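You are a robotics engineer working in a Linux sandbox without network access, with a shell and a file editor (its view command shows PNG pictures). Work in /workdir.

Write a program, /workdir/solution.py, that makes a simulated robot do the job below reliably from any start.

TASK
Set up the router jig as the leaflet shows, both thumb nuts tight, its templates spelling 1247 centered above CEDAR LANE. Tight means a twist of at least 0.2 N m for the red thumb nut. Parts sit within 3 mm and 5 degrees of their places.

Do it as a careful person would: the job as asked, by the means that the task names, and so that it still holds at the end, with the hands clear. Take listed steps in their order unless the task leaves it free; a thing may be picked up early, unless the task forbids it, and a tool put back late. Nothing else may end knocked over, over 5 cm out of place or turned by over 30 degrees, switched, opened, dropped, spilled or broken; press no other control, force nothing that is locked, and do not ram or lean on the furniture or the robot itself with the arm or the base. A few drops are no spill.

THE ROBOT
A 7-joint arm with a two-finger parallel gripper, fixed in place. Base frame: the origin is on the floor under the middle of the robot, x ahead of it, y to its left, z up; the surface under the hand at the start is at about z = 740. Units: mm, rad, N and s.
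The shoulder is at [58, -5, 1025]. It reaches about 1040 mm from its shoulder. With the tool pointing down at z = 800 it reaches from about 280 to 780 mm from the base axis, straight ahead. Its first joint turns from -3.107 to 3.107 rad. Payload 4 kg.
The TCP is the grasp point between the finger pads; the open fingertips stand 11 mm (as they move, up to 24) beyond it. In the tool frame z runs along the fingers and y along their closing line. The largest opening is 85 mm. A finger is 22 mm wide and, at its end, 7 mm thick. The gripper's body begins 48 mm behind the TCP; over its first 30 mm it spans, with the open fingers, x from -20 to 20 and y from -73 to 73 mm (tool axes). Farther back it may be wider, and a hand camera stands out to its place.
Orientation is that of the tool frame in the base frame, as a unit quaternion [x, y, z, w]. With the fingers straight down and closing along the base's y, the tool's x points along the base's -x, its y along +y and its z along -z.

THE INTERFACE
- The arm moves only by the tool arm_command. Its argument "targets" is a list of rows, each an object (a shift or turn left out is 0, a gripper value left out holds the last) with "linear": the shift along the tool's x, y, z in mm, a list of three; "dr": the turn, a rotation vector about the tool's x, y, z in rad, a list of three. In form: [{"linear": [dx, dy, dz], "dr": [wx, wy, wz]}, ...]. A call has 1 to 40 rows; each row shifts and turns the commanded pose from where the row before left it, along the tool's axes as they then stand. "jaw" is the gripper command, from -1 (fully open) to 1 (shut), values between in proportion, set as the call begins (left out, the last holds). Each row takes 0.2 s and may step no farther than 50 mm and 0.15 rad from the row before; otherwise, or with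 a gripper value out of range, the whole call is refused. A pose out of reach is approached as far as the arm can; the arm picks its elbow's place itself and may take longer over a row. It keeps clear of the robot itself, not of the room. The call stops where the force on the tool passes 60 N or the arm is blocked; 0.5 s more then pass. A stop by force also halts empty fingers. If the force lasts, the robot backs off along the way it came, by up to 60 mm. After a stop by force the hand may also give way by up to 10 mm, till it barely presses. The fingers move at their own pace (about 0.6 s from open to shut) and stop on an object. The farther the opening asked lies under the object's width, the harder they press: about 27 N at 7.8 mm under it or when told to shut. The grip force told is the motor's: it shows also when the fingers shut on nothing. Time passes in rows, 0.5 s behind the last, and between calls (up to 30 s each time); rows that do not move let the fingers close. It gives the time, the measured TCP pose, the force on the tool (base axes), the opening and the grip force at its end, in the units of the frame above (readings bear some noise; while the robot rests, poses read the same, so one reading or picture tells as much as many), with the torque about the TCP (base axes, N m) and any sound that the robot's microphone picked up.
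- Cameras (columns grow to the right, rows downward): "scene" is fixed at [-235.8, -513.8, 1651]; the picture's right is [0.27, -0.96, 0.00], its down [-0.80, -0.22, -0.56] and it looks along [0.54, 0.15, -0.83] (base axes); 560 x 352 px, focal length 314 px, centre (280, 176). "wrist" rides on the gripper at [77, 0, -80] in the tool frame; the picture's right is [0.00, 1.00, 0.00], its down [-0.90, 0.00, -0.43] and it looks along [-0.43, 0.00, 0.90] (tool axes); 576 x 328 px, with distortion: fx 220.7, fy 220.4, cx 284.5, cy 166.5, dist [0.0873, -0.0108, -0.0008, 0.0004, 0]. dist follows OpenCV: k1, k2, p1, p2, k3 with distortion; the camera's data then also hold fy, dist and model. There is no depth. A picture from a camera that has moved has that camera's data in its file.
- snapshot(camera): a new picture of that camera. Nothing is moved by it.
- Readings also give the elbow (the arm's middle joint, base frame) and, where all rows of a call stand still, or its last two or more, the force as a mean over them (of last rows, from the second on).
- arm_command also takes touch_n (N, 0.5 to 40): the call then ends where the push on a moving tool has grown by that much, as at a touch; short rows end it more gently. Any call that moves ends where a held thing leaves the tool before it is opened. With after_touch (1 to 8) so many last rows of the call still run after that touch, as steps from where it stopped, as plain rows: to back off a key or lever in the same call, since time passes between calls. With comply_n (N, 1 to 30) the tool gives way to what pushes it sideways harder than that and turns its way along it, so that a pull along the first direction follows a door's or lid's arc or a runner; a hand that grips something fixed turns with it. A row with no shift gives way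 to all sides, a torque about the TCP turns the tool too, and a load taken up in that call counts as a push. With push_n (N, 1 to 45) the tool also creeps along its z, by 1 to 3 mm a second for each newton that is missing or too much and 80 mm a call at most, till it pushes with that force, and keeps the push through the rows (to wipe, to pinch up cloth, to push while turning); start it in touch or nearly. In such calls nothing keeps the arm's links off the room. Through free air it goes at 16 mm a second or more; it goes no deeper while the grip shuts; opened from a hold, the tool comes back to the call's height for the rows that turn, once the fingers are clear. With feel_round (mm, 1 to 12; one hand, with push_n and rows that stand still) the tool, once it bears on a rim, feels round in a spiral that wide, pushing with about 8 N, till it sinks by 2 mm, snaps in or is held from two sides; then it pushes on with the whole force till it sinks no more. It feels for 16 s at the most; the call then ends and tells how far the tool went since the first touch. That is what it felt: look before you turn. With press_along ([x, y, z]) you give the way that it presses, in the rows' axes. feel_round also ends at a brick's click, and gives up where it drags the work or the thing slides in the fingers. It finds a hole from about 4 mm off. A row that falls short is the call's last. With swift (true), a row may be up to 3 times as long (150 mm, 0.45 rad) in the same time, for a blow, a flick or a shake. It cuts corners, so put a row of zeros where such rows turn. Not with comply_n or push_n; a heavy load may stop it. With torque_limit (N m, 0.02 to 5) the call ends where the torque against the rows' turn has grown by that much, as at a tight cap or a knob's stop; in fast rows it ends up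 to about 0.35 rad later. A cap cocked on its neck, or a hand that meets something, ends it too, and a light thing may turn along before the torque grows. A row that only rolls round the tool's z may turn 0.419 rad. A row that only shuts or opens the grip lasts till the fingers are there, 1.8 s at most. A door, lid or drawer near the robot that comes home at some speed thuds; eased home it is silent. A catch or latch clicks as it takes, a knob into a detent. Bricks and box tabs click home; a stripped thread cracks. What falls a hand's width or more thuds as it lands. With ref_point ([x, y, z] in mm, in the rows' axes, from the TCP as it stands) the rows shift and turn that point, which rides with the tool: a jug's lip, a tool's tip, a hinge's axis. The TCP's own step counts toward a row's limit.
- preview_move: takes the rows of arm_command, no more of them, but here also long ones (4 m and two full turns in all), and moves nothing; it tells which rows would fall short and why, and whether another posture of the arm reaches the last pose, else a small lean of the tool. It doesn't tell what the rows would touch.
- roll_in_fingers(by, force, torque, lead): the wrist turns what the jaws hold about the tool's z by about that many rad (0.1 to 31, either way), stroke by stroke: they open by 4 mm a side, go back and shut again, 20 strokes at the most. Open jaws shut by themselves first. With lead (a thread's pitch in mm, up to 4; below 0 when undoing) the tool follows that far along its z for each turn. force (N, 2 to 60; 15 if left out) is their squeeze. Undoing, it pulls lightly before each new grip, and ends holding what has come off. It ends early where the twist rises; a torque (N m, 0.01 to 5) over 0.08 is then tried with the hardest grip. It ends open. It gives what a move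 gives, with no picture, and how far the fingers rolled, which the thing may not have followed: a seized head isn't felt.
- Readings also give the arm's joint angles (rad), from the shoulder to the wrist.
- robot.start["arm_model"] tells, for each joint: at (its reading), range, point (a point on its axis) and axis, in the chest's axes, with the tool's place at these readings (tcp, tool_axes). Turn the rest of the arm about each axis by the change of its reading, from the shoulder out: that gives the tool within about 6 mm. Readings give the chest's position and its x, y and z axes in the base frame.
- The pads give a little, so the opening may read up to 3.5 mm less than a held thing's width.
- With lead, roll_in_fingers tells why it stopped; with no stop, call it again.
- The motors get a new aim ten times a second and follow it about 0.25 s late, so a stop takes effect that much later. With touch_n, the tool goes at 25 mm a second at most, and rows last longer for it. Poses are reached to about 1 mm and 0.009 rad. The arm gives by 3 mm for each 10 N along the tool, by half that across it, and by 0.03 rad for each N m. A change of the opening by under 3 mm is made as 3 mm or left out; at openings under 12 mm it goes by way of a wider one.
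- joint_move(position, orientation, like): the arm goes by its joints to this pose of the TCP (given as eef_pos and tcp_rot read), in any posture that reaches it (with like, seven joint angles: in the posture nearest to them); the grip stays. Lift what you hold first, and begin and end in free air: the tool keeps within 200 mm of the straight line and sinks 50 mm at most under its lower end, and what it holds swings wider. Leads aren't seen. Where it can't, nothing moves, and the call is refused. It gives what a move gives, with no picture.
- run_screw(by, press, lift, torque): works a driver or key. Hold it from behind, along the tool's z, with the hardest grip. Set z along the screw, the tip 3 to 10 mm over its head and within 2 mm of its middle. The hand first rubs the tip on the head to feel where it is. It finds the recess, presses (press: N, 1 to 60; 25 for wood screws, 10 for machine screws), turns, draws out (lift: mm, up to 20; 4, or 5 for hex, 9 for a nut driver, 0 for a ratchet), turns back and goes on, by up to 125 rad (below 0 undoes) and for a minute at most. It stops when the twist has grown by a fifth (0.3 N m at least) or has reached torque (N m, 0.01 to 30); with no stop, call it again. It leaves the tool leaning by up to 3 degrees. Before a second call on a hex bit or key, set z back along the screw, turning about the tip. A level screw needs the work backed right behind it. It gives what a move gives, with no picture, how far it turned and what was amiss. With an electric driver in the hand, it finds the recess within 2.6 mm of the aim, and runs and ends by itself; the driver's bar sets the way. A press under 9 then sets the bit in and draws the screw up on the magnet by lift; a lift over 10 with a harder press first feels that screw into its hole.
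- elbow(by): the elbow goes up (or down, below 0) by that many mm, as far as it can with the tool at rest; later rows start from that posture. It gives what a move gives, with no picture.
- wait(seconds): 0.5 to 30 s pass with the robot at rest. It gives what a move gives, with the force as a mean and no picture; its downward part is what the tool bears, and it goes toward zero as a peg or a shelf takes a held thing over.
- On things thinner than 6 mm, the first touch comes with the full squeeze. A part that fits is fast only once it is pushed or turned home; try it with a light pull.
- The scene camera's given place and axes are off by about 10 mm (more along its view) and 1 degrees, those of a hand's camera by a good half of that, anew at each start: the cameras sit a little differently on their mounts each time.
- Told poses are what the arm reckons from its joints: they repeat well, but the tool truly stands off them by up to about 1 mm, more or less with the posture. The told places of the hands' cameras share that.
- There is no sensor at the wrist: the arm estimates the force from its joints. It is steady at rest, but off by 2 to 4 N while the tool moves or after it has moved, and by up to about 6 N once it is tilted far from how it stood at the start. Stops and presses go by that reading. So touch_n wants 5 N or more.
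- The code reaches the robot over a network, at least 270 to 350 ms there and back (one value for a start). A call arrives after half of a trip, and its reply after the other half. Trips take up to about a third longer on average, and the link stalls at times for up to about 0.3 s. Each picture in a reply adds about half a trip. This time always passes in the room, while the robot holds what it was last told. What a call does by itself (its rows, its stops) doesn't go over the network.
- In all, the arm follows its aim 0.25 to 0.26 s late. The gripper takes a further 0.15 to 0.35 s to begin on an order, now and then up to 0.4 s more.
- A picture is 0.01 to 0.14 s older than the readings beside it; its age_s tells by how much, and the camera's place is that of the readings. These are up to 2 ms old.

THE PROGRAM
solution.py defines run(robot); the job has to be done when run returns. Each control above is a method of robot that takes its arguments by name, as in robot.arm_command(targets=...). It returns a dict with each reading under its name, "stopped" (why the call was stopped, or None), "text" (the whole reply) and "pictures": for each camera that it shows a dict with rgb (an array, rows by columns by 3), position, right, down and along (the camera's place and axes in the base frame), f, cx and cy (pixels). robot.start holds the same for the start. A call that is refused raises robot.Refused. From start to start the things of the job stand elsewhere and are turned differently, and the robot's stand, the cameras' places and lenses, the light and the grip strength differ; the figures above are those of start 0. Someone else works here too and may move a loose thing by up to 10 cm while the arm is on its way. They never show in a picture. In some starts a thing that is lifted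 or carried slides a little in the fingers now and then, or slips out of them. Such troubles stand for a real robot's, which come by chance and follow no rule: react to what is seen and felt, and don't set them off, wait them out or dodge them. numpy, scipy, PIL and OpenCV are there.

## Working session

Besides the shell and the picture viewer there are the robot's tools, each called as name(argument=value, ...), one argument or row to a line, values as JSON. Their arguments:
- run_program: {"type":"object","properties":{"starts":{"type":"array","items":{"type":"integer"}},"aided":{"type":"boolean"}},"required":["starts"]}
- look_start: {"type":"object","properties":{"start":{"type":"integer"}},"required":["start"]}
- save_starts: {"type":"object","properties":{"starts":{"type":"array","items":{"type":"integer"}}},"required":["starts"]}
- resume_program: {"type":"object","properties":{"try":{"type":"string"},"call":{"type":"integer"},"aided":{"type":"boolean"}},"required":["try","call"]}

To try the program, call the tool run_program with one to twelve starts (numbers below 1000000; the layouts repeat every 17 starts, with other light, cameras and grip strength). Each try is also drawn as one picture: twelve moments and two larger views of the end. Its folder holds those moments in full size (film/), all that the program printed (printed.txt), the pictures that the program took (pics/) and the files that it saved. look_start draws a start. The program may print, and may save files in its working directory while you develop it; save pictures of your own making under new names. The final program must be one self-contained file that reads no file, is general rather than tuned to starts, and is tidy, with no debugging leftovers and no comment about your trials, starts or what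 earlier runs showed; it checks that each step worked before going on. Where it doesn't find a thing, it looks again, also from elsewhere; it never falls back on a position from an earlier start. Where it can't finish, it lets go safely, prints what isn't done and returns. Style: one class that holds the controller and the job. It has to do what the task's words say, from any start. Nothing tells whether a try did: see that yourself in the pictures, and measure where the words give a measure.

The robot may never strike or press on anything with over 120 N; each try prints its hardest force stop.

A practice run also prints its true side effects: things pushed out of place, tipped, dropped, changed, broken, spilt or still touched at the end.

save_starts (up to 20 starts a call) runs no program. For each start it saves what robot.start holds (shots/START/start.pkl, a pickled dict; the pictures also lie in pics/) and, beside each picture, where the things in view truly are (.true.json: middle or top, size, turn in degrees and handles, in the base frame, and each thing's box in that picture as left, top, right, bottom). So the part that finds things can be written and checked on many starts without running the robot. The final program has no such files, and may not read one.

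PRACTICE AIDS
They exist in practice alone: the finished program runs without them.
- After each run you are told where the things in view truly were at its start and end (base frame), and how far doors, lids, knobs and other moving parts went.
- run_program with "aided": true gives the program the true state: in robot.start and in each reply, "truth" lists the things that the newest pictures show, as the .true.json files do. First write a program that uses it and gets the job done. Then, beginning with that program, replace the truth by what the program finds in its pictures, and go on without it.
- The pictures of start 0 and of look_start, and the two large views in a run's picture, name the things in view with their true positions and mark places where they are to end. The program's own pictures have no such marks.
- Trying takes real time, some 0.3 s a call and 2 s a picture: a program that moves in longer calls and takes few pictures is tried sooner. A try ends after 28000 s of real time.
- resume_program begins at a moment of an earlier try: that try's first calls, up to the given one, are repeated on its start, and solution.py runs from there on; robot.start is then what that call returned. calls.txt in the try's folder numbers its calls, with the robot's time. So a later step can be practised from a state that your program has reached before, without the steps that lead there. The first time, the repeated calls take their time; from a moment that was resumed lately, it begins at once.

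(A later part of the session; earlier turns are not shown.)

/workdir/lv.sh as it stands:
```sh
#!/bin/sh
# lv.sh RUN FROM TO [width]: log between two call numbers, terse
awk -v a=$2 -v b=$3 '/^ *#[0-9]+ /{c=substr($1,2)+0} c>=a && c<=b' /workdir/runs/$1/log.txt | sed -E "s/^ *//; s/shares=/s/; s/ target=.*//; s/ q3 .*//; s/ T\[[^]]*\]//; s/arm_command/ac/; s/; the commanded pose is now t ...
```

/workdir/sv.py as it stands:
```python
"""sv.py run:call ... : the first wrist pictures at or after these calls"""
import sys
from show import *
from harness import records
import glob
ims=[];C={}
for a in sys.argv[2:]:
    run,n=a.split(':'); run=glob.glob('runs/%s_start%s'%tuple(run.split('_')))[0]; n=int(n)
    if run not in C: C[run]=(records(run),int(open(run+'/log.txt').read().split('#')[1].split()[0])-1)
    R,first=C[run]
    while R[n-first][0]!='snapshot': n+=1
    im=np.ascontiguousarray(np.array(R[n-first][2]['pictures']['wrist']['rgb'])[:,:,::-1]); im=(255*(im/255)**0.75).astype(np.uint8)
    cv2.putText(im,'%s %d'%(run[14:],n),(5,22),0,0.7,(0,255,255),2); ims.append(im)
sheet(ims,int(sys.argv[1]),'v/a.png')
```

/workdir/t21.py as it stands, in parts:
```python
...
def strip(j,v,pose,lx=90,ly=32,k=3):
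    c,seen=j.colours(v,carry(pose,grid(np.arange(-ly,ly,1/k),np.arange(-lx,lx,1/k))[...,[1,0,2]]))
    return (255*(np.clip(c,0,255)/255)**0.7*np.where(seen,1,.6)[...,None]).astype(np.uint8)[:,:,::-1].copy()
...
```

```bash
cd /workdir; ./lv.sh 043_start324 41 100 220 | head -60; python3 sv.py 2 043_324:56 043_324:58 043_324:60 043_324:62 043_324:65 043_324:70
```

```text
#41 145s ac[6]  -> [310.3, 9.7, 843.2] F[0.1, -1.1, 1.0] w85.2
#43 146s ac[1]  -> [310.5, 9.8, 846.6] F[-0.3, -0.9, 0.7] w85.2
#44 161s joint_move  -> [346.3, 191.4, 846.2] F[-0.6, -0.4, 1.5] w85.2
#45 162s ac[1]  -> [346.7, 191.7, 843.3] F[-0.4, -0.2, 2.0] w85.2
< locate   (-18.54 -173.62 -6.40 yaw -124.96 pitch 0.01 roll 0.00)
< plan  <hold=(-0.00 -0.00 13.62 y180.00 t180.00) opening=51 depth=8.50 cost=1.31
#47 165s ac[1]  -> [346.1, 191.5, 848.3] F[-0.9, 0.2, 0.9] w85.2
#48 171s joint_move  -> [309.0, 82.9, 848.2] F[-0.3, 0.7, 0.1] w85.2
#49 172s ac[2] {jaw: -0.2} -> [308.3, 82.5, 820.3] F[-0.6, -0.6, 1.1] w51.2
< fit wide rail <(309.26 81.86 766.47 y-89.58 t0.02) score=0.94 s[0.94 0.   0.46]> 
#51 174s ac[2] {touch_n: 12.0} -> [309.1, 82.0, 796.9] F[-0.7, 0.3, 1.2] w51.2
#52 176s ac[6] {touch_n: 6.0} -> [308.9, 81.8, 780.1] F[-1.4, -0.3, 1.2] w51.2
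#53 179s ac[1] {jaw: 1.0} -> [309.2, 81.9, 780.3] F[-1.3, -0.2, 0.9] w42.8
#54 180s ac[4]  -> [309.2, 82.0, 794.9] F[-1.4, 0.1, -4.8] w42.8
#55 183s ac[11]  -> [465.5, 78.0, 848.4] F[-1.3, 0.1, -0.3] w32.8
TEXT stopped in row 9: the held thing left the tool
FAILED in insert : a move was stopped: stopped in row 9: the held thing left the tool
> recover []
> look_around [<wide rail (465.44 77.98 834.57 y-90.16 t0.25)>]
#56 184s ac[1]  -> [465.3, 78.0, 850.9] F[-0.9, 0.3, -0.3] w0.0
#57 191s joint_move  -> [427.6, 188.9, 1010.8] F[-0.4, -0.5, -0.5] w0.0
#58 192s ac[1] {jaw: -1.0} -> [427.6, 188.8, 1010.8] F[-0.4, -0.5, -0.5] w85.2
#60 196s joint_move  -> [427.3, -31.5, 1011.1] F[-1.2, 0.5, -0.3] w85.2
< find_fallen_rail  [<wide rail (378.14 80.28 765.35 y-89.91 t60.02) score=0.71>] 
#62 219s ac[5]  -> [444.9, -31.6, 865.2] F[-0.6, -1.0, 0.6] w85.2
#64 223s joint_move  -> [444.6, 188.6, 865.7] F[-0.8, -0.4, 0.4] w85.2
< find  <wide rail (378.14 80.28 765.35 y-89.91 t60.02) score=0.71> 
#66 226s joint_move  -> [295.2, 191.4, 842.3] F[-1.2, -0.4, -0.4] w85.2
#68 232s joint_move  -> [385.6, -28.8, 841.6] F[-1.2, 0.8, 0.7] w85.2
< locate   (23.86 -139.71 -45.90 yaw 146.40 pitch -22.22 roll 0.28)
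< plan  <hold=(-0.00 37.50 -1.00 y180.00 t90.00) opening=20.00 depth=8.50 cost=43.85> 
#70 235s ac[3]  -> [384.9, -28.7, 865.9] F[-0.7, -0.1, -1.1] w85.2
#71 240s joint_move  -> [417.1, 79.4, 869.2] F[-1.3, 0.1, 1.5] w85.2
#72 242s ac[4] {jaw: 0.53} -> [417.1, 80.1, 830.3] F[-1.5, 0.7, 2.7] w19.5
< fit wide rail <(378.65 81.86 765.34 y-89.83 t60.25) score=0.76 s[0.76 0.   0.54]> 
#74 244s ac[2] {touch_n: 12.0} -> [405.3, 79.7, 810.8] F[-1.3, 0.7, 2.4] w19.5
#75 246s ac[6] {touch_n: 6.0} -> [402.5, 79.8, 804.9] F[-0.9, 0.3, 2.7] w19.2
TEXT stopped in row 5: TOUCH
#76 247s ac[1]  -> [404.1, 80.6, 807.0] F[-0.8, 0.3, 1.2] w19.5
#77 248s ac[5]  -> [403.9, 80.1, 864.0] F[-0.9, -0.3, 0.5] w19.5
#78 254s joint_move  -> [521.4, 187.1, 865.7] F[-2.0, 0.3, 1.5] w19.5
#79 256s ac[1] {jaw: -1.0} -> [520.9, 186.9, 866.1] F[-1.7, 0.4, 1.3] w84.8
#81 265s joint_move  -> [444.5, -31.5, 865.7] F[-0.4, -0.5, 0.3] w84.8
< find  <wide rail (377.87 79.93 763.92 y-90.04 t60.24) score=0.71> 
#83 267s ac[2]  -> [384.4, -28.8, 840.6] F[-1.7, 0.1, 0.6] w84.8
#85 272s joint_move  -> [295.1, 190.7, 840.5] F[0.0, -0.5, 0.0] w84.8
< locate   (8.18 -154.00 -65.33 yaw 169.83 pitch -20.72 roll 18.64)
< plan  <hold=(-7.09 38.43 -1.00 y17.19 t90.00) opening=20.00 depth=8.50 cost=53.75> 
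#87 276s ac[3]  -> [294.2, 190.8, 861.4] F[-1.7, -0.3, -1.1] w84.8
#88 280s joint_move  -> [417.4, 98.9, 866.6] F[-1.5, 1.0, 3.2] w84.8
#89 281s ac[4] {jaw: 0.53} -> [417.0, 98.8, 829.3] F[-1.9, 1.2, 3.6] w20.0
< fit wide rail <(376.82 80.31 761.29 y-90.46 t60.31) score=0.50 s[0.5  0.   0.65]> 
#91 284s ac[2] {touch_n: 12.0} -> [405.6, 91.9, 810.6] F[-1.4, 1.8, 3.0] w20.0
#92 286s ac[6] {touch_n: 6.0} -> [403.4, 90.3, 805.7] F[-1.4, 1.5, 2.3] w19.5
TEXT stopped in row 5: TOUCH
#93 286s ac[1]  -> [404.6, 91.1, 807.3] F[-1.9, 1.0, 1.5] w20.0
#94 288s ac[5]  -> [404.4, 90.6, 868.6] F[-0.7, -0.4, 0.4] w20.0
#95 293s joint_move  -> [444.5, 188.4, 865.3] F[-0.9, -1.4, 1.0] w20.0
#96 295s ac[1] {jaw: -1.0} -> [444.5, 188.4, 865.4] F[-0.6, -1.1, 0.9] w85.2
#98 298s joint_move  -> [445.0, -31.8, 865.7] F[-0.4, 2.1, -1.1] w85.2
```

View /workdir/v/a.png

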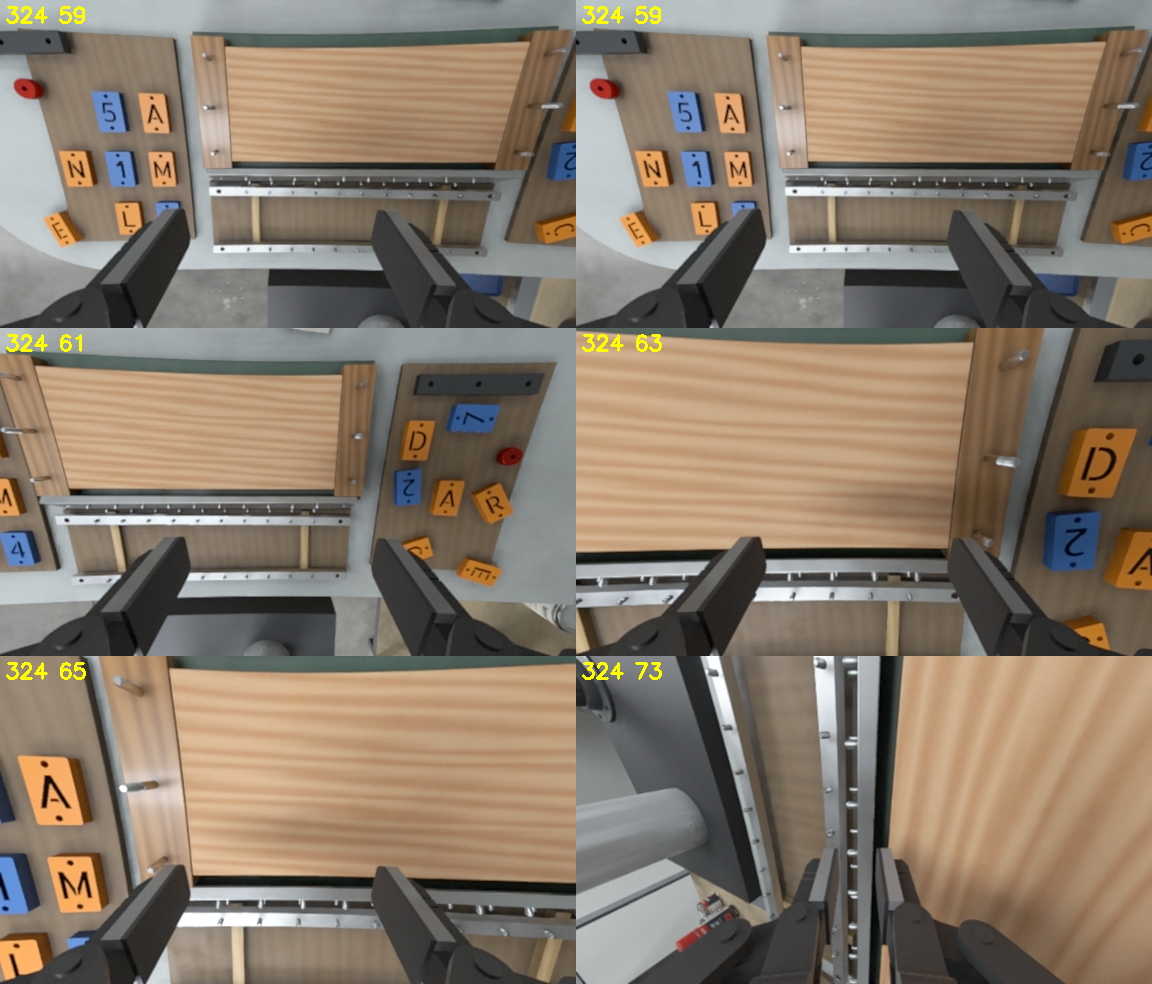

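```bash
cd /workdir; cat cases.py; ls cases | head -30; cat stress.py stress2.py stress3.py | head -120
```

```text
"""small files with the job's state and the pictures after a drop"""
import sys,glob,re
from harness import *
def stream(run):
    f=open('runs/'+run+'/rec.pkl','rb')
    while True:
        try: yield pickle.load(f)
        except EOFError: return
def make(run,n,upto=125):
    run=glob.glob('runs/%s_start%s'%tuple(run.split('_')))[0][5:]
    first=int(open('runs/%s/log.txt'%run).read().split('#')[1].split()[0])-1
    ck=max(k for k in (int(re.findall(r'ck_(\d+)',f)[0]) for f in glob.glob('runs/%s/ck_*'%run)) if k<=n)
    P={}
    for i,(name,k,r) in enumerate(stream(run)):
        if name=='snapshot':
            if n<=i+first<=n+upto and 'wrist' in r['pictures']:
                p=dict(r['pictures']['wrist']); p['rgb']=np.asarray(p['rgb'],np.uint8); P[i+first]=(p,st['width'])
        else:
            st=r
            if i+first<=n: st0={k:v for k,v in r.items() if k!='pictures'}
    pickle.dump((pickle.load(open('runs/%s/ck_%d.pkl'%(run,ck),'rb')),st0,P),open('cases/%s_%d.pkl'%(run[9:],n),'wb'))
def load(name,upto=1000):
    d,st,P=pickle.load(open('cases/%s.pkl'%name,'rb')); j=RouterJigJob.__new__(RouterJigJob); j.lost=set(); vars(j).update(d); j.state=st
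    return j,{k:j.view_of(*p) for k,p in list(P.items())[:upto]}
def crop(j,v,p,s=150,z=2,tag=''):
    px=j.project(v,carry(j.jig,p)); im=(255*(np.clip(v.image[:,:,::-1],0,255)/255)**0.75).astype(np.uint8)
    im=cv2.resize(cv2.getRectSubPix(im,(s,s),tuple(map(float,px))),None,fx=z,fy=z,interpolation=cv2.INTER_CUBIC)
    cv2.putText(im,tag,(5,22),0,0.7,(0,255,255),2); return im
if __name__=='__main__':
    for a in sys.argv[1:]: r,n=a.split(':'); make(r,int(n))
300_157.pkl
300_59.pkl
301_151.pkl
301_188.pkl
302_60.pkl
303_201.pkl
303_307.pkl
304_58.pkl
305_245.pkl
305_264.pkl
306_188.pkl
306_60.pkl
307_203.pkl
307_457.pkl
308_247.pkl
308_54.pkl
309_58.pkl
310_133.pkl
310_268.pkl
311_106.pkl
311_265.pkl
340_124.pkl
342_220.pkl
347_82.pkl
348_215.pkl
351_58.pkl
353_162.pkl
354_114.pkl
359_495.pkl
362_243.pkl
"""dev only: lets parts fall on the way, to practise the recovery"""
from harness import *
class Stress(Dev):
    chance=0.75; other=0; skip=('thumb nut',)
    def install(s,step):
        s.rng=getattr(s,'rng',None) or np.random.default_rng(int(abs(s.jig[0,3]*1000+s.jig[1,3]*77))%100000)
        if step.kind in s.skip: return
        s.todrop=s.rng.random()<(s.chance if step.sign else s.other)
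        try: super().install(step)
        except s.troubles as e:
            s.log('STEPFAIL',step.kind,step.sign,e); print('STEPFAIL',step.kind,step.sign,e)
            if not step.sign: raise
            if s.held: s.stand_clear(); s.held=None
            s.blocked=[]; step.sign=None
    def line_up(s,target,entry):
        if s.todrop:
            s.todrop=False; w=s.held.way.width
            goal=target@flat(z=entry+5)@inverse(s.held.grip); r=s.rng.random()
            a,b=s.raised(s.aim,w),s.raised(goal,w)
            if r<0.2: mid=nudged(b,(0,0,-s.rng.random()*max(0,b[2,3]-goal[2,3]))); v=np.array((0,0,0.))
            else:
                u=s.rng.uniform(0,1) if r<0.75 else s.rng.uniform(0.75,1)
                q=s.posture(a)[0]*(1-u)+s.posture(b)[0]*u; mid=s.raised(s.chain(q)[0],w)
                v=(s.chain(q+0.01*(s.posture(b)[0]-s.posture(a)[0]))[0]-s.chain(q)[0])[:3,3]*(1,1,0); v=v/max(norm(v),1e-6)*s.rng.uniform(0,30)
                if not(s.within_reach(nudged(mid,-2*v)) and s.within_reach(nudged(mid,2*v))): v*=0
            s.travel(nudged(mid,-2*v)); s.checkpoint('drop')
            s.follow([nudged(mid,k*v) for k in (-1,0,1,2)],jaw=1-2*(w+4)/85); s.set_opening(0)
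            s.log('DROP',s.held.kind,s.held.sign,rpy(inverse(s.jig)@mid@s.held.grip),'v %.0f'%(5*norm(v)))
            raise Failed('dropped on purpose')
        super().line_up(target,entry)
"""dev only: lets templates fall from a tipped hand, so that many land face down"""
from stress import *
class Tip(Stress):
    chance=1; skip=('thumb nut',)
    def steps(s):
        S=RouterJigJob.steps(); r=np.random.default_rng(int(abs(s.jig[0,3]*1000))%100000); T=[x for x in S if x.sign]
        keep=sorted(r.choice(len(T),5,replace=False)); return [x for x in S if not x.sign]+[T[k] for k in keep]
    def check_all(s,steps): pass
    def line_up(s,target,entry):
        if s.todrop:
            s.todrop=False; w=s.held.way.width
            for _ in range(200):
                p=flat(s.rng.uniform(-330,330),s.rng.uniform(-130,60),0,s.rng.uniform(0,6.3)); p[2,3]=62 if abs(p[0,3])<270 and p[1,3]>-130 else 30
                mid=s.jig@p@FINGERS_DOWN@frame(turn=(0,1.75,0)); mid=nudged(mid,(0,0,max(0,-s.clearance(mid,w))))
                if s.posture(mid)[1]>0.25 and s.within_reach(mid) and not s.overhang(mid) and abs(s.posture(mid)[0][4])<1.5: break
            s.travel(mid); s.checkpoint('drop')
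            s.set_opening(w+5); s.set_opening(0)
            s.log('DROP',s.held.kind,s.held.sign,rpy(inverse(s.jig)@mid@s.held.grip),'v 0')
            raise Failed('dropped on purpose')
        Dev.line_up(s,target,entry)
"""dev only: lets rails and bars fall on the way, once each"""
from stress import *
class Strips(Stress):
    other=0; skip=(); times={'wide rail':1,'narrow rail':1,'clamp bar':1}; search=True
    def steps(s): return [x for x in RouterJigJob.steps() if not x.sign and x.kind!='thumb nut']
    def check_all(s,steps): pass
    def install(s,step):
        s.left=s.times[step.kind]; super().install(step)
    def line_up(s,target,entry):
        s.todrop=s.left>0; s.left-=1
        super().line_up(target,entry)
    def look_over(s,*a,**k):
        s.looks=getattr(s,'looks',0)+1
        if s.looks>60: raise Failed('enough')
        return super().look_over(*a,**k)
    def pick(s,*a):
        s.looks=40; return super().pick(*a)
```

```bash
cd /workdir; cat t51.py; python3 t51.py 2>&1 | tail -50 | cut -c1-170
```

```text
import glob,re,collections
picks=collections.Counter(); out=[]
for f in sorted(glob.glob('runs/0*_start*/log.txt')):
    L=open(f).read().split('\n'); kind=None; since=0; t0=0; last=''
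    for i,l in enumerate(L):
        m=re.search(r'> pick \[<([a-z ]+?)( [A-Z0-9])? \(',l)
        if m: kind=m.group(1); picks[kind]+=1; calls=[]
        m=re.match(r' *#(\d+) (\d+)s (\S+)',l)
        if m and kind: calls.append(m.group(3).replace('arm_command','ac')); num=m.group(1)
        if 'held thing left' in l and 'TEXT' in l:
            if any('DROP' in x for x in L[i:i+4]): continue
            nxt=[x.strip()[:70] for x in L[i:i+400] if re.search('< locate|nowhere',x)][:1]
            out.append('%s #%s %s after %s | %s | %s'%(f[5:-8],num,kind,' '.join(calls[-5:]),re.search(r'row \d+|$',l).group(0),nxt))
print(picks); 
for o in out:
    if 'rail' in o or 'bar' in o or 'nut' in o: print(o[:210])
print(len(out))
022_start103 #214 thumb nut after ac[4] ac[2] ac[6] ac[1] | row 1 | ['< locate   (-205.10 -3.21 44.07 yaw -141.10 pitch 16.72 roll -0.01)']
022_start103 #228 thumb nut after ac[1] ac[2] ac[6] ac[1] ac[5] | row 5 | ['< locate   (-202.20 -4.69 43.20 yaw -54.47 pitch 28.14 roll -0.01)']
022_start103 #245 thumb nut after ac[1] ac[2] ac[6] ac[1] ac[5] | row 5 | ['< locate   (-210.26 -2.72 43.24 yaw -178.74 pitch 27.36 roll -0.01)']
022_start105 #83 narrow rail after ac[2] ac[6] ac[1] ac[7] ac[9] | row 6 | ['< locate   (4.05 -32.07 11.27 yaw 0.21 pitch 0.00 roll 0.00)']
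022_start105 #266 clamp bar after ac[4] ac[2] ac[6] ac[1] ac[8] | row 6 | ['< locate   (370.30 99.99 -22.59 yaw 162.55 pitch 3.76 roll 10.10)']
022_start105 #361 thumb nut after joint_move ac[1] ac[2] ac[6] ac[1] | row 1 | ['< locate   (-205.06 0.61 35.53 yaw -168.07 pitch 0.00 roll -0.00)']
022_start118 #187 clamp bar after ac[6] ac[1] ac[8] ac[6] joint_move |  | ['FAILED in install : it is nowhere to be seen']
022_start128 #355 thumb nut after ac[1] ac[2] ac[6] ac[1] ac[5] | row 5 | ['< locate   (204.03 -1.66 28.27 yaw -35.20 pitch 13.70 roll 179.99)']
022_start128 #382 thumb nut after ac[1] ac[2] ac[6] ac[1] ac[5] | row 5 | ['< locate   (203.55 -4.00 37.63 yaw 165.22 pitch 15.35 roll 0.01)']
022_start128 #397 thumb nut after ac[4] ac[2] ac[6] ac[1] ac[5] | row 5 | ['< locate   (204.89 -5.89 35.71 yaw -33.85 pitch 6.74 roll -0.01)']
022_start128 #413 thumb nut after ac[1] ac[2] ac[6] ac[1] ac[5] | row 5 | ['< locate   (203.83 -7.48 35.49 yaw -17.39 pitch 0.02 roll -0.01)']
022_start128 #429 thumb nut after ac[1] ac[2] ac[6] ac[1] ac[5] | row 5 | ['< locate   (204.15 -10.16 36.01 yaw -39.69 pitch 9.56 roll -0.01)']
022_start128 #445 thumb nut after ac[1] ac[2] ac[6] ac[1] ac[5] | row 5 | ['< locate   (203.32 -11.97 35.07 yaw -23.71 pitch 3.87 roll -0.01)']
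022_start128 #461 thumb nut after ac[1] ac[2] ac[6] ac[1] ac[5] | row 5 | ['< locate   (201.40 -12.16 38.78 yaw 145.54 pitch 20.01 roll 0.01)']
022_start128 #477 thumb nut after ac[1] ac[2] ac[6] ac[1] ac[5] | row 5 | ['< locate   (201.79 -12.73 27.93 yaw -37.83 pitch 13.89 roll 179.99)']
022_start128 #506 thumb nut after ac[1] ac[2] ac[6] ac[1] ac[5] | row 5 | ['< locate   (203.05 -17.40 36.53 yaw -13.24 pitch 9.17 roll -0.01)']
022_start128 #522 thumb nut after ac[1] ac[2] ac[6] ac[1] ac[5] | row 5 | ['< locate   (201.34 -20.27 35.67 yaw -52.57 pitch 5.96 roll -0.01)']
022_start128 #538 thumb nut after ac[1] ac[2] ac[6] ac[1] ac[5] | row 5 | ['< locate   (200.60 -22.89 37.75 yaw -83.26 pitch 16.28 roll -0.00)']
022_start128 #554 thumb nut after ac[1] ac[2] ac[6] ac[1] ac[5] | row 5 | ['< locate   (199.95 -23.90 35.33 yaw -18.11 pitch 0.01 roll -0.01)']
022_start128 #569 thumb nut after ac[1] ac[2] ac[6] ac[1] ac[5] | row 5 | ['< locate   (199.38 -26.81 35.40 yaw -79.14 pitch 2.59 roll -0.00)']
022_start128 #585 thumb nut after ac[1] ac[2] ac[6] ac[1] ac[5] | row 5 | ['< locate   (197.74 -28.29 39.33 yaw 115.21 pitch 19.61 roll 0.00)']
022_start128 #600 thumb nut after ac[1] ac[2] ac[6] ac[1] ac[5] | row 5 | ['< locate   (198.83 -31.10 35.46 yaw -31.19 pitch 7.66 roll -0.01)']
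022_start128 #614 thumb nut after ac[2] ac[2] ac[6] ac[1] ac[5] | row 5 | []
023_start202 #57 wide rail after ac[2] ac[6] ac[1] ac[4] ac[12] | row 12 | ['< locate   (-0.07 0.06 11.42 yaw -179.83 pitch 0.03 roll -0.00)']
024_start344 #246 clamp bar after ac[2] ac[6] ac[1] ac[4] ac[5] | row 5 | ['< locate   (-212.70 0.14 34.91 yaw 91.13 pitch 0.02 roll -49.17)']
024_start345 #410 narrow rail after ac[15] ac[1] ac[5] ac[3] joint_move |  | ['< locate   (-87.80 -23.37 -21.25 yaw 152.85 pitch -9.51 roll -24.56)']
029_start382 #82 narrow rail after ac[1] ac[4] ac[13] | row 11 | ['< locate   (16.21 -227.79 -12.16 yaw 178.74 pitch -0.03 roll -0.00)']
030_start311 #127 narrow rail after ac[1] ac[4] ac[16] | row 3 | ['< locate   (8.70 -226.85 -11.97 yaw 0.89 pitch 0.01 roll 0.01)']
031_start300 #112 narrow rail after ac[1] ac[4] ac[5] | row 5 | ['< locate   (0.73 -133.21 -15.43 yaw -179.84 pitch -0.02 roll -0.01)']
032_start308 #77 narrow rail after ac[1] ac[4] ac[10] | row 9 | ['< locate   (136.83 -59.96 18.05 yaw 179.09 pitch 15.98 roll 18.62)']
032_start312 #83 wide rail after ac[1] ac[4] ac[12] | row 3 | ['< locate   (-61.70 -164.14 -73.15 yaw -171.24 pitch -15.93 roll 8.81)']
032_start312 #106 wide rail after ac[1] ac[4] ac[13] ac[15] | row 1 | ['< locate   (24.16 -231.82 -15.71 yaw 142.90 pitch -12.96 roll 30.42)']
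033_start410 #181 clamp bar after ac[1] ac[4] ac[14] | row 6 | ['< locate   (483.55 43.10 -23.77 yaw -132.66 pitch -3.18 roll -0.02)']
033_start410 #201 clamp bar after ac[1] ac[4] ac[6] | row 1 | ['< locate   (482.76 40.20 -23.61 yaw -129.35 pitch -2.93 roll -0.02)']
033_start412 #216 clamp bar after ac[1] ac[4] ac[8] | row 6 | ['< locate   (-421.99 60.78 -20.37 yaw 167.72 pitch -0.02 roll -0.00)']
033_start416 #56 wide rail after ac[1] ac[4] ac[12] | row 6 | ['< locate   (-173.81 -173.79 -25.86 yaw -113.24 pitch 0.01 roll 0.03)']
033_start416 #81 wide rail after ac[1] ac[4] ac[12] | row 9 | ['< locate   (-53.09 -125.93 -56.31 yaw -160.52 pitch 0.03 roll 0.01)']
033_start416 #260 clamp bar after ac[1] ac[4] ac[4] joint_move |  | ['< locate   (355.10 82.16 -20.47 yaw -179.37 pitch 0.03 roll 0.00)']
033_start418 #349 thumb nut after ac[1] ac[4] ac[5] ac[3] | row 3 | ['< locate   (42.63 -21.53 19.53 yaw 139.75 pitch -8.59 roll 53.48)']
033_start419 #180 clamp bar after ac[1] ac[4] ac[7] | row 1 | ['< locate   (359.64 71.06 -21.48 yaw -179.92 pitch 0.01 roll -0.00)']
033_start421 #82 narrow rail after ac[1] ac[4] ac[13] | row 10 | ['< locate   (4.19 -31.02 11.30 yaw 179.95 pitch -0.01 roll -0.00)']
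033_start421 #102 narrow rail after ac[1] ac[4] ac[12] | row 12 | ['< locate   (47.13 -202.74 -11.26 yaw 155.91 pitch -0.01 roll 0.00)']
035_start434 #112 narrow rail after ac[1] ac[4] ac[13] | row 10 | ['< locate   (7.68 -138.70 -11.84 yaw 1.06 pitch -0.00 roll -0.00)']
035_start437 #261 thumb nut after ac[1] ac[4] ac[14] | row 4 | ['< locate   (392.79 19.81 -14.70 yaw 23.77 pitch -0.02 roll 0.00)']
038_start318 #284 thumb nut after ac[1] | row 1 | ['< locate   (22.09 -271.11 -23.53 yaw -13.11 pitch 0.02 roll -0.00)']
043_start324 #55 wide rail after ac[1] ac[4] ac[11] | row 9 | ['< locate   (23.86 -139.71 -45.90 yaw 146.40 pitch -22.22 roll 0.28)']
043_start325 #323 thumb nut after ac[1] | row 1 | ['< locate   (-72.78 -91.18 -0.35 yaw -97.81 pitch 29.28 roll -0.02)']
043_start327 #449 thumb nut after ac[1] ac[4] ac[2] | row 1 | ['< locate   (16.17 -174.82 -15.07 yaw 73.81 pitch -0.01 roll -0.01)']
043_start331 #318 thumb nut after ac[8] ac[40] ac[40] ac[34] ac[9] | row 9 | ['< locate   (61.68 -162.95 -22.25 yaw -179.93 pitch 63.38 roll 0.12)']
78
```

```bash
cd /workdir; cat t39.py; for r in 030 031 032; do python3 t39.py $r | cut -c1-190; done
```

```text
import re,glob,sys
tot=0
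for f in sorted(glob.glob('runs/%s_*/log.txt'%sys.argv[1])):
    L=[l.strip() for l in open(f)]; out=[];n=0;cur=None
    for s in L:
        m=re.match(r'#(\d+)',s)
        if m: n=int(m[1])
        if s.startswith('DROP'):
            m=re.search(r'DROP (.*) \((\S+) (\S+) (\S+) .*v (\d+)',s); cur=dict(n=n,txt='%s at %.0f,%.0f v%s'%(m[1],float(m[2]),float(m[3]),m[5]),picks=0,search=0,fail='',loc=None);tot+=1
        if cur:
            if s.startswith('> pick'): cur['picks']+=1
            if s.startswith('STEPFAIL'): cur['fail']='FAIL'
            if s.startswith('< find') and not cur['loc']: cur['loc']=re.sub(r'.* (\S+) y\S+ (t\d+).*',r'z\1 \2',s)
            if s.startswith('CHECKPOINT') and ('install' in s or 'check_all' in s):
                if cur['fail'] or n-cur['n']>48: out.append('   #%d %s: %s picks %d calls %d %s'%(cur['n'],cur['txt'],cur['loc'],cur['picks'],n-cur['n'],cur['fail']))
                cur=None
    print(f[5:-8]); print('\n'.join(out))
print(tot,'drops')
030_start300

030_start301
   #57 wide rail None at 8,-33 v75: z789.90 t0 picks 1 calls 50 
030_start302

030_start303

030_start304

030_start305
   #57 wide rail None at -3,-40 v21: z798.65 t28 picks 2 calls 53 
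030_start306
   #60 wide rail None at 1,-30 v82: z798.38 t28 picks 3 calls 86 
   #188 narrow rail None at 1,37 v121: z789.47 t0 picks 2 calls 80 
030_start307
   #59 wide rail None at -1,-4 v147: z795.56 t28 picks 3 calls 118 
   #228 narrow rail None at -24,-128 v125: z763.80 t0 picks 1 calls 61 
030_start308

030_start309

030_start310
   #133 narrow rail None at -19,-24 v3: z750.59 t16 picks 2 calls 65 
030_start311

36 drops
031_start300

031_start301

031_start302

031_start303
   #109 narrow rail None at -11,-22 v93: z813.94 t77 picks 6 calls 172 
031_start304

031_start305
   #197 narrow rail None at -3,49 v145: z789.46 t117 picks 6 calls 181 
   #417 narrow rail None at -0,-61 v52: z750.35 t2 picks 1 calls 89 
031_start306
   #235 narrow rail None at -0,-131 v130: z782.63 t4 picks 4 calls 106 
031_start307

031_start308

031_start309
   #242 narrow rail None at 1,-64 v100: z749.77 t97 picks 3 calls 99 
031_start310

031_start311

46 drops
032_start300

032_start301
   #83 narrow rail None at 4,38 v3: z789.89 t0 picks 2 calls 58 
032_start303
   #60 wide rail None at -7,-40 v42: z798.47 t28 picks 2 calls 73 
032_start305

032_start306

032_start307
   #112 narrow rail None at -8,-60 v138: z775.65 t14 picks 1 calls 49 
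032_start308
   #138 narrow rail None at -59,-89 v64: z756.92 t82 picks 2 calls 93 
032_start310
   #57 wide rail None at 13,-170 v75: z766.80 t0 picks 1 calls 52 
   #125 narrow rail None at 4,-18 v56: z787.98 t79 picks 2 calls 74 
032_start311
   #55 wide rail None at 6,-43 v53: z798.29 t30 picks 2 calls 91 
032_start312
   #57 wide rail None at 18,-113 v78: z750.45 t0 picks 3 calls 105 
   #227 narrow rail None at 13,-130 v10: z750.34 t0 picks 2 calls 97 
36 drops
```

```bash
cd /workdir; cat > t62.py <<'X'
"""runs that ended badly: the last drop and the way it ended"""
import glob,re,sys
for r in sys.argv[1:]:
  for f in sorted(glob.glob('runs/%s_start*/log.txt'%r)):
    L=open(f).read().split('\n'); c=0; last=None; ck=None; bad=None; n=0; finds=[]
    for l in L:
        m=re.match(r' *#(\d+)',l)
        if m: c=int(m.group(1))
        if 'DROP' in l or 'held thing left' in l and 'TEXT' in l: last=(c,l.strip()[:60]); n+=1; finds=[]
        if '< find ' in l: finds.append(re.sub(r'.*?<(.*?)\((\S+) (\S+) (\S+) y(\S+) t(\d+).*',r'z\4 t\6',l.strip()[3:]))
        if 'FAILED in install' in l: bad=l.strip()[20:]
    print(f[5:-8],n,'drops',*( (last,bad,finds[:4]) if bad else ()))
X
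python3 t62.py 030 031 032 | cut -c1-220
```

```text
030_start300 3 drops (157, 'DROP narrow rail None (-4.28 11.62 58.84 yaw 0.02 pitch 0.01') it is nowhere to be seen ['z764.08 t0', 'z789.55 t0']
030_start301 3 drops (151, 'DROP narrow rail None (11.37 32.01 57.79 yaw 179.91 pitch 0.') it is nowhere to be seen []
030_start302 1 drops (60, 'DROP wide rail None (0.17 -3.23 57.16 yaw 0.04 pitch -0.00 r') it is nowhere to be seen []
030_start303 6 drops (201, 'DROP clamp bar None (-157.90 44.44 57.80 yaw -100.99 pitch -') a move was stopped: the arm fell short ['z759.94 t27', 'z772.16 t14', 'z748.77 t0', 'z749.85 t0']
030_start304 1 drops (58, 'DROP wide rail None (11.77 -117.18 58.78 yaw 1.49 pitch -0.0') it is nowhere to be seen []
030_start305 4 drops (264, 'DROP narrow rail None (-0.15 -62.79 57.13 yaw -0.00 pitch -0') it is nowhere to be seen []
030_start306 3 drops (188, 'DROP narrow rail None (0.88 37.39 59.06 yaw -0.00 pitch 0.01') it is nowhere to be seen ['z789.47 t0', 'z774.83 t1', 'z766.37 t0', 'z789.92 t0']
030_start307 7 drops (457, 'DROP clamp bar None (80.22 119.90 57.42 yaw -137.89 pitch 0.') the arm does not reach it ['z746.91 t0', 'z747.79 t8', 'z747.03 t0', 'z746.60 t10']
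030_start308 1 drops (54, 'DROP wide rail None (-8.75 -117.75 59.36 yaw 178.06 pitch 0.') it is nowhere to be seen ['z758.79 t4', 'z766.42 t0', 'z772.80 t0', 'z771.61 t0']
030_start309 1 drops (58, 'DROP wide rail None (11.48 -139.61 58.93 yaw 2.35 pitch 0.06') the fingers met something ['z767.01 t0', 'z766.95 t0', 'z766.58 t0', 'z766.89 t0']
030_start310 3 drops (133, 'DROP narrow rail None (-19.29 -23.59 58.58 yaw -179.96 pitch') it is nowhere to be seen ['z750.59 t16', 'z766.64 t0', 'z790.18 t0']
030_start311 4 drops (127, 'TEXT stopped in row 3: the held thing left the tool; the com') it is not seen in the fingers ['z766.19 t0', 'z786.08 t1', 'z757.84 t2', 'z773.33 t0']
031_start300 4 drops (165, 'DROP narrow rail None (-3.74 -73.30 57.22 yaw -179.88 pitch ') the fingers did not close on it ['z747.93 t75', 'z748.35 t90', 'z749.52 t86', 'z747.76 t91']
031_start301 1 drops (57, 'DROP wide rail None (9.36 -40.63 58.44 yaw -179.93 pitch -0.') there is no room to put it down ['z800.52 t32', 'z799.93 t34']
031_start302 4 drops (171, 'DROP narrow rail None (1.33 -85.84 57.72 yaw -179.66 pitch 0') it is nowhere to be seen []
031_start303 5 drops (553, 'DROP narrow rail None (0.82 -60.03 57.07 yaw 0.02 pitch -0.0') the fingers did not close on it ['z786.10 t0', 'z793.22 t4', 'z786.82 t3', 'z757.95 t0']
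031_start304 7 drops
031_start305 7 drops (569, 'DROP clamp bar None (-98.49 55.31 57.31 yaw -110.88 pitch 0.') it is nowhere to be seen []
031_start306 3 drops (235, 'DROP narrow rail None (-0.08 -130.89 57.63 yaw 179.96 pitch ') it is nowhere to be seen ['z782.63 t4', 'z783.46 t1', 'z773.56 t1', 'z766.91 t0']
031_start307 3 drops (200, 'DROP narrow rail None (-6.97 -97.66 57.79 yaw 0.51 pitch -0.') there is no room to put it down ['z745.60 t0', 'z768.50 t0', 'z758.64 t0', 'z769.00 t0']
031_start308 1 drops (54, 'DROP wide rail None (-9.52 -89.98 59.19 yaw 178.49 pitch 0.0') the fingers met something ['z763.11 t7', 'z765.15 t0', 'z765.03 t0', 'z761.31 t0']
031_start309 8 drops (411, 'DROP clamp bar None (238.39 43.35 59.38 yaw -104.44 pitch -0') it is nowhere to be seen []
031_start310 1 drops (57, 'DROP wide rail None (5.70 -105.09 59.38 yaw -0.36 pitch -0.1') there is no room to put it down ['z777.70 t84']
031_start311 3 drops (146, 'DROP narrow rail None (12.88 -74.34 60.22 yaw 0.38 pitch 0.0') the fingers met something ['z777.43 t2', 'z790.04 t0', 'z759.97 t2', 'z766.97 t0']
032_start300 1 drops (59, 'DROP wide rail None (-7.26 -128.31 58.81 yaw -0.03 pitch 0.0') it is nowhere to be seen ['z764.76 t13', 'z766.22 t0']
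032_start301 4 drops (188, 'DROP clamp bar None (-244.25 27.52 57.97 yaw 116.36 pitch -0') the fingers met something ['z756.65 t0', 'z800.02 t0', 'z749.68 t0', 'z750.28 t0']
032_start303 5 drops (307, 'DROP clamp bar None (252.79 45.20 61.34 yaw -112.46 pitch -2') it is nowhere to be seen []
032_start305 5 drops (245, 'DROP clamp bar None (210.38 6.27 57.46 yaw -94.61 pitch 0.01') the fingers met something ['z747.77 t0', 'z749.67 t0', 'z749.63 t0', 'z749.69 t0']
032_start306 1 drops (60, 'DROP wide rail None (1.03 -52.35 58.73 yaw 180.00 pitch 0.02') the arm does not reach it ['z804.28 t51', 'z803.40 t52', 'z802.86 t51', 'z803.02 t51']
032_start307 4 drops (203, 'DROP clamp bar None (-240.53 21.18 60.11 yaw -101.93 pitch 2') the fingers met something ['z745.11 t0', 'z746.66 t0', 'z746.59 t0', 'z746.96 t0']
032_start308 4 drops (247, 'DROP clamp bar None (-251.31 29.79 57.90 yaw 118.94 pitch -0') a move was stopped: the arm fell short ['z756.48 t0', 'z799.21 t0', 'z750.14 t0', 'z759.37 t14']
032_start310 4 drops (268, 'DROP clamp bar None (-222.29 11.83 57.88 yaw 95.89 pitch 0.0') it is nowhere to be seen ['z756.46 t0', 'z800.79 t0']
032_start311 4 drops (265, 'DROP clamp bar None (-206.68 1.21 57.02 yaw 91.11 pitch 0.00') it is nowhere to be seen ['z753.42 t5', 'z799.32 t0']
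032_start312 7 drops
```

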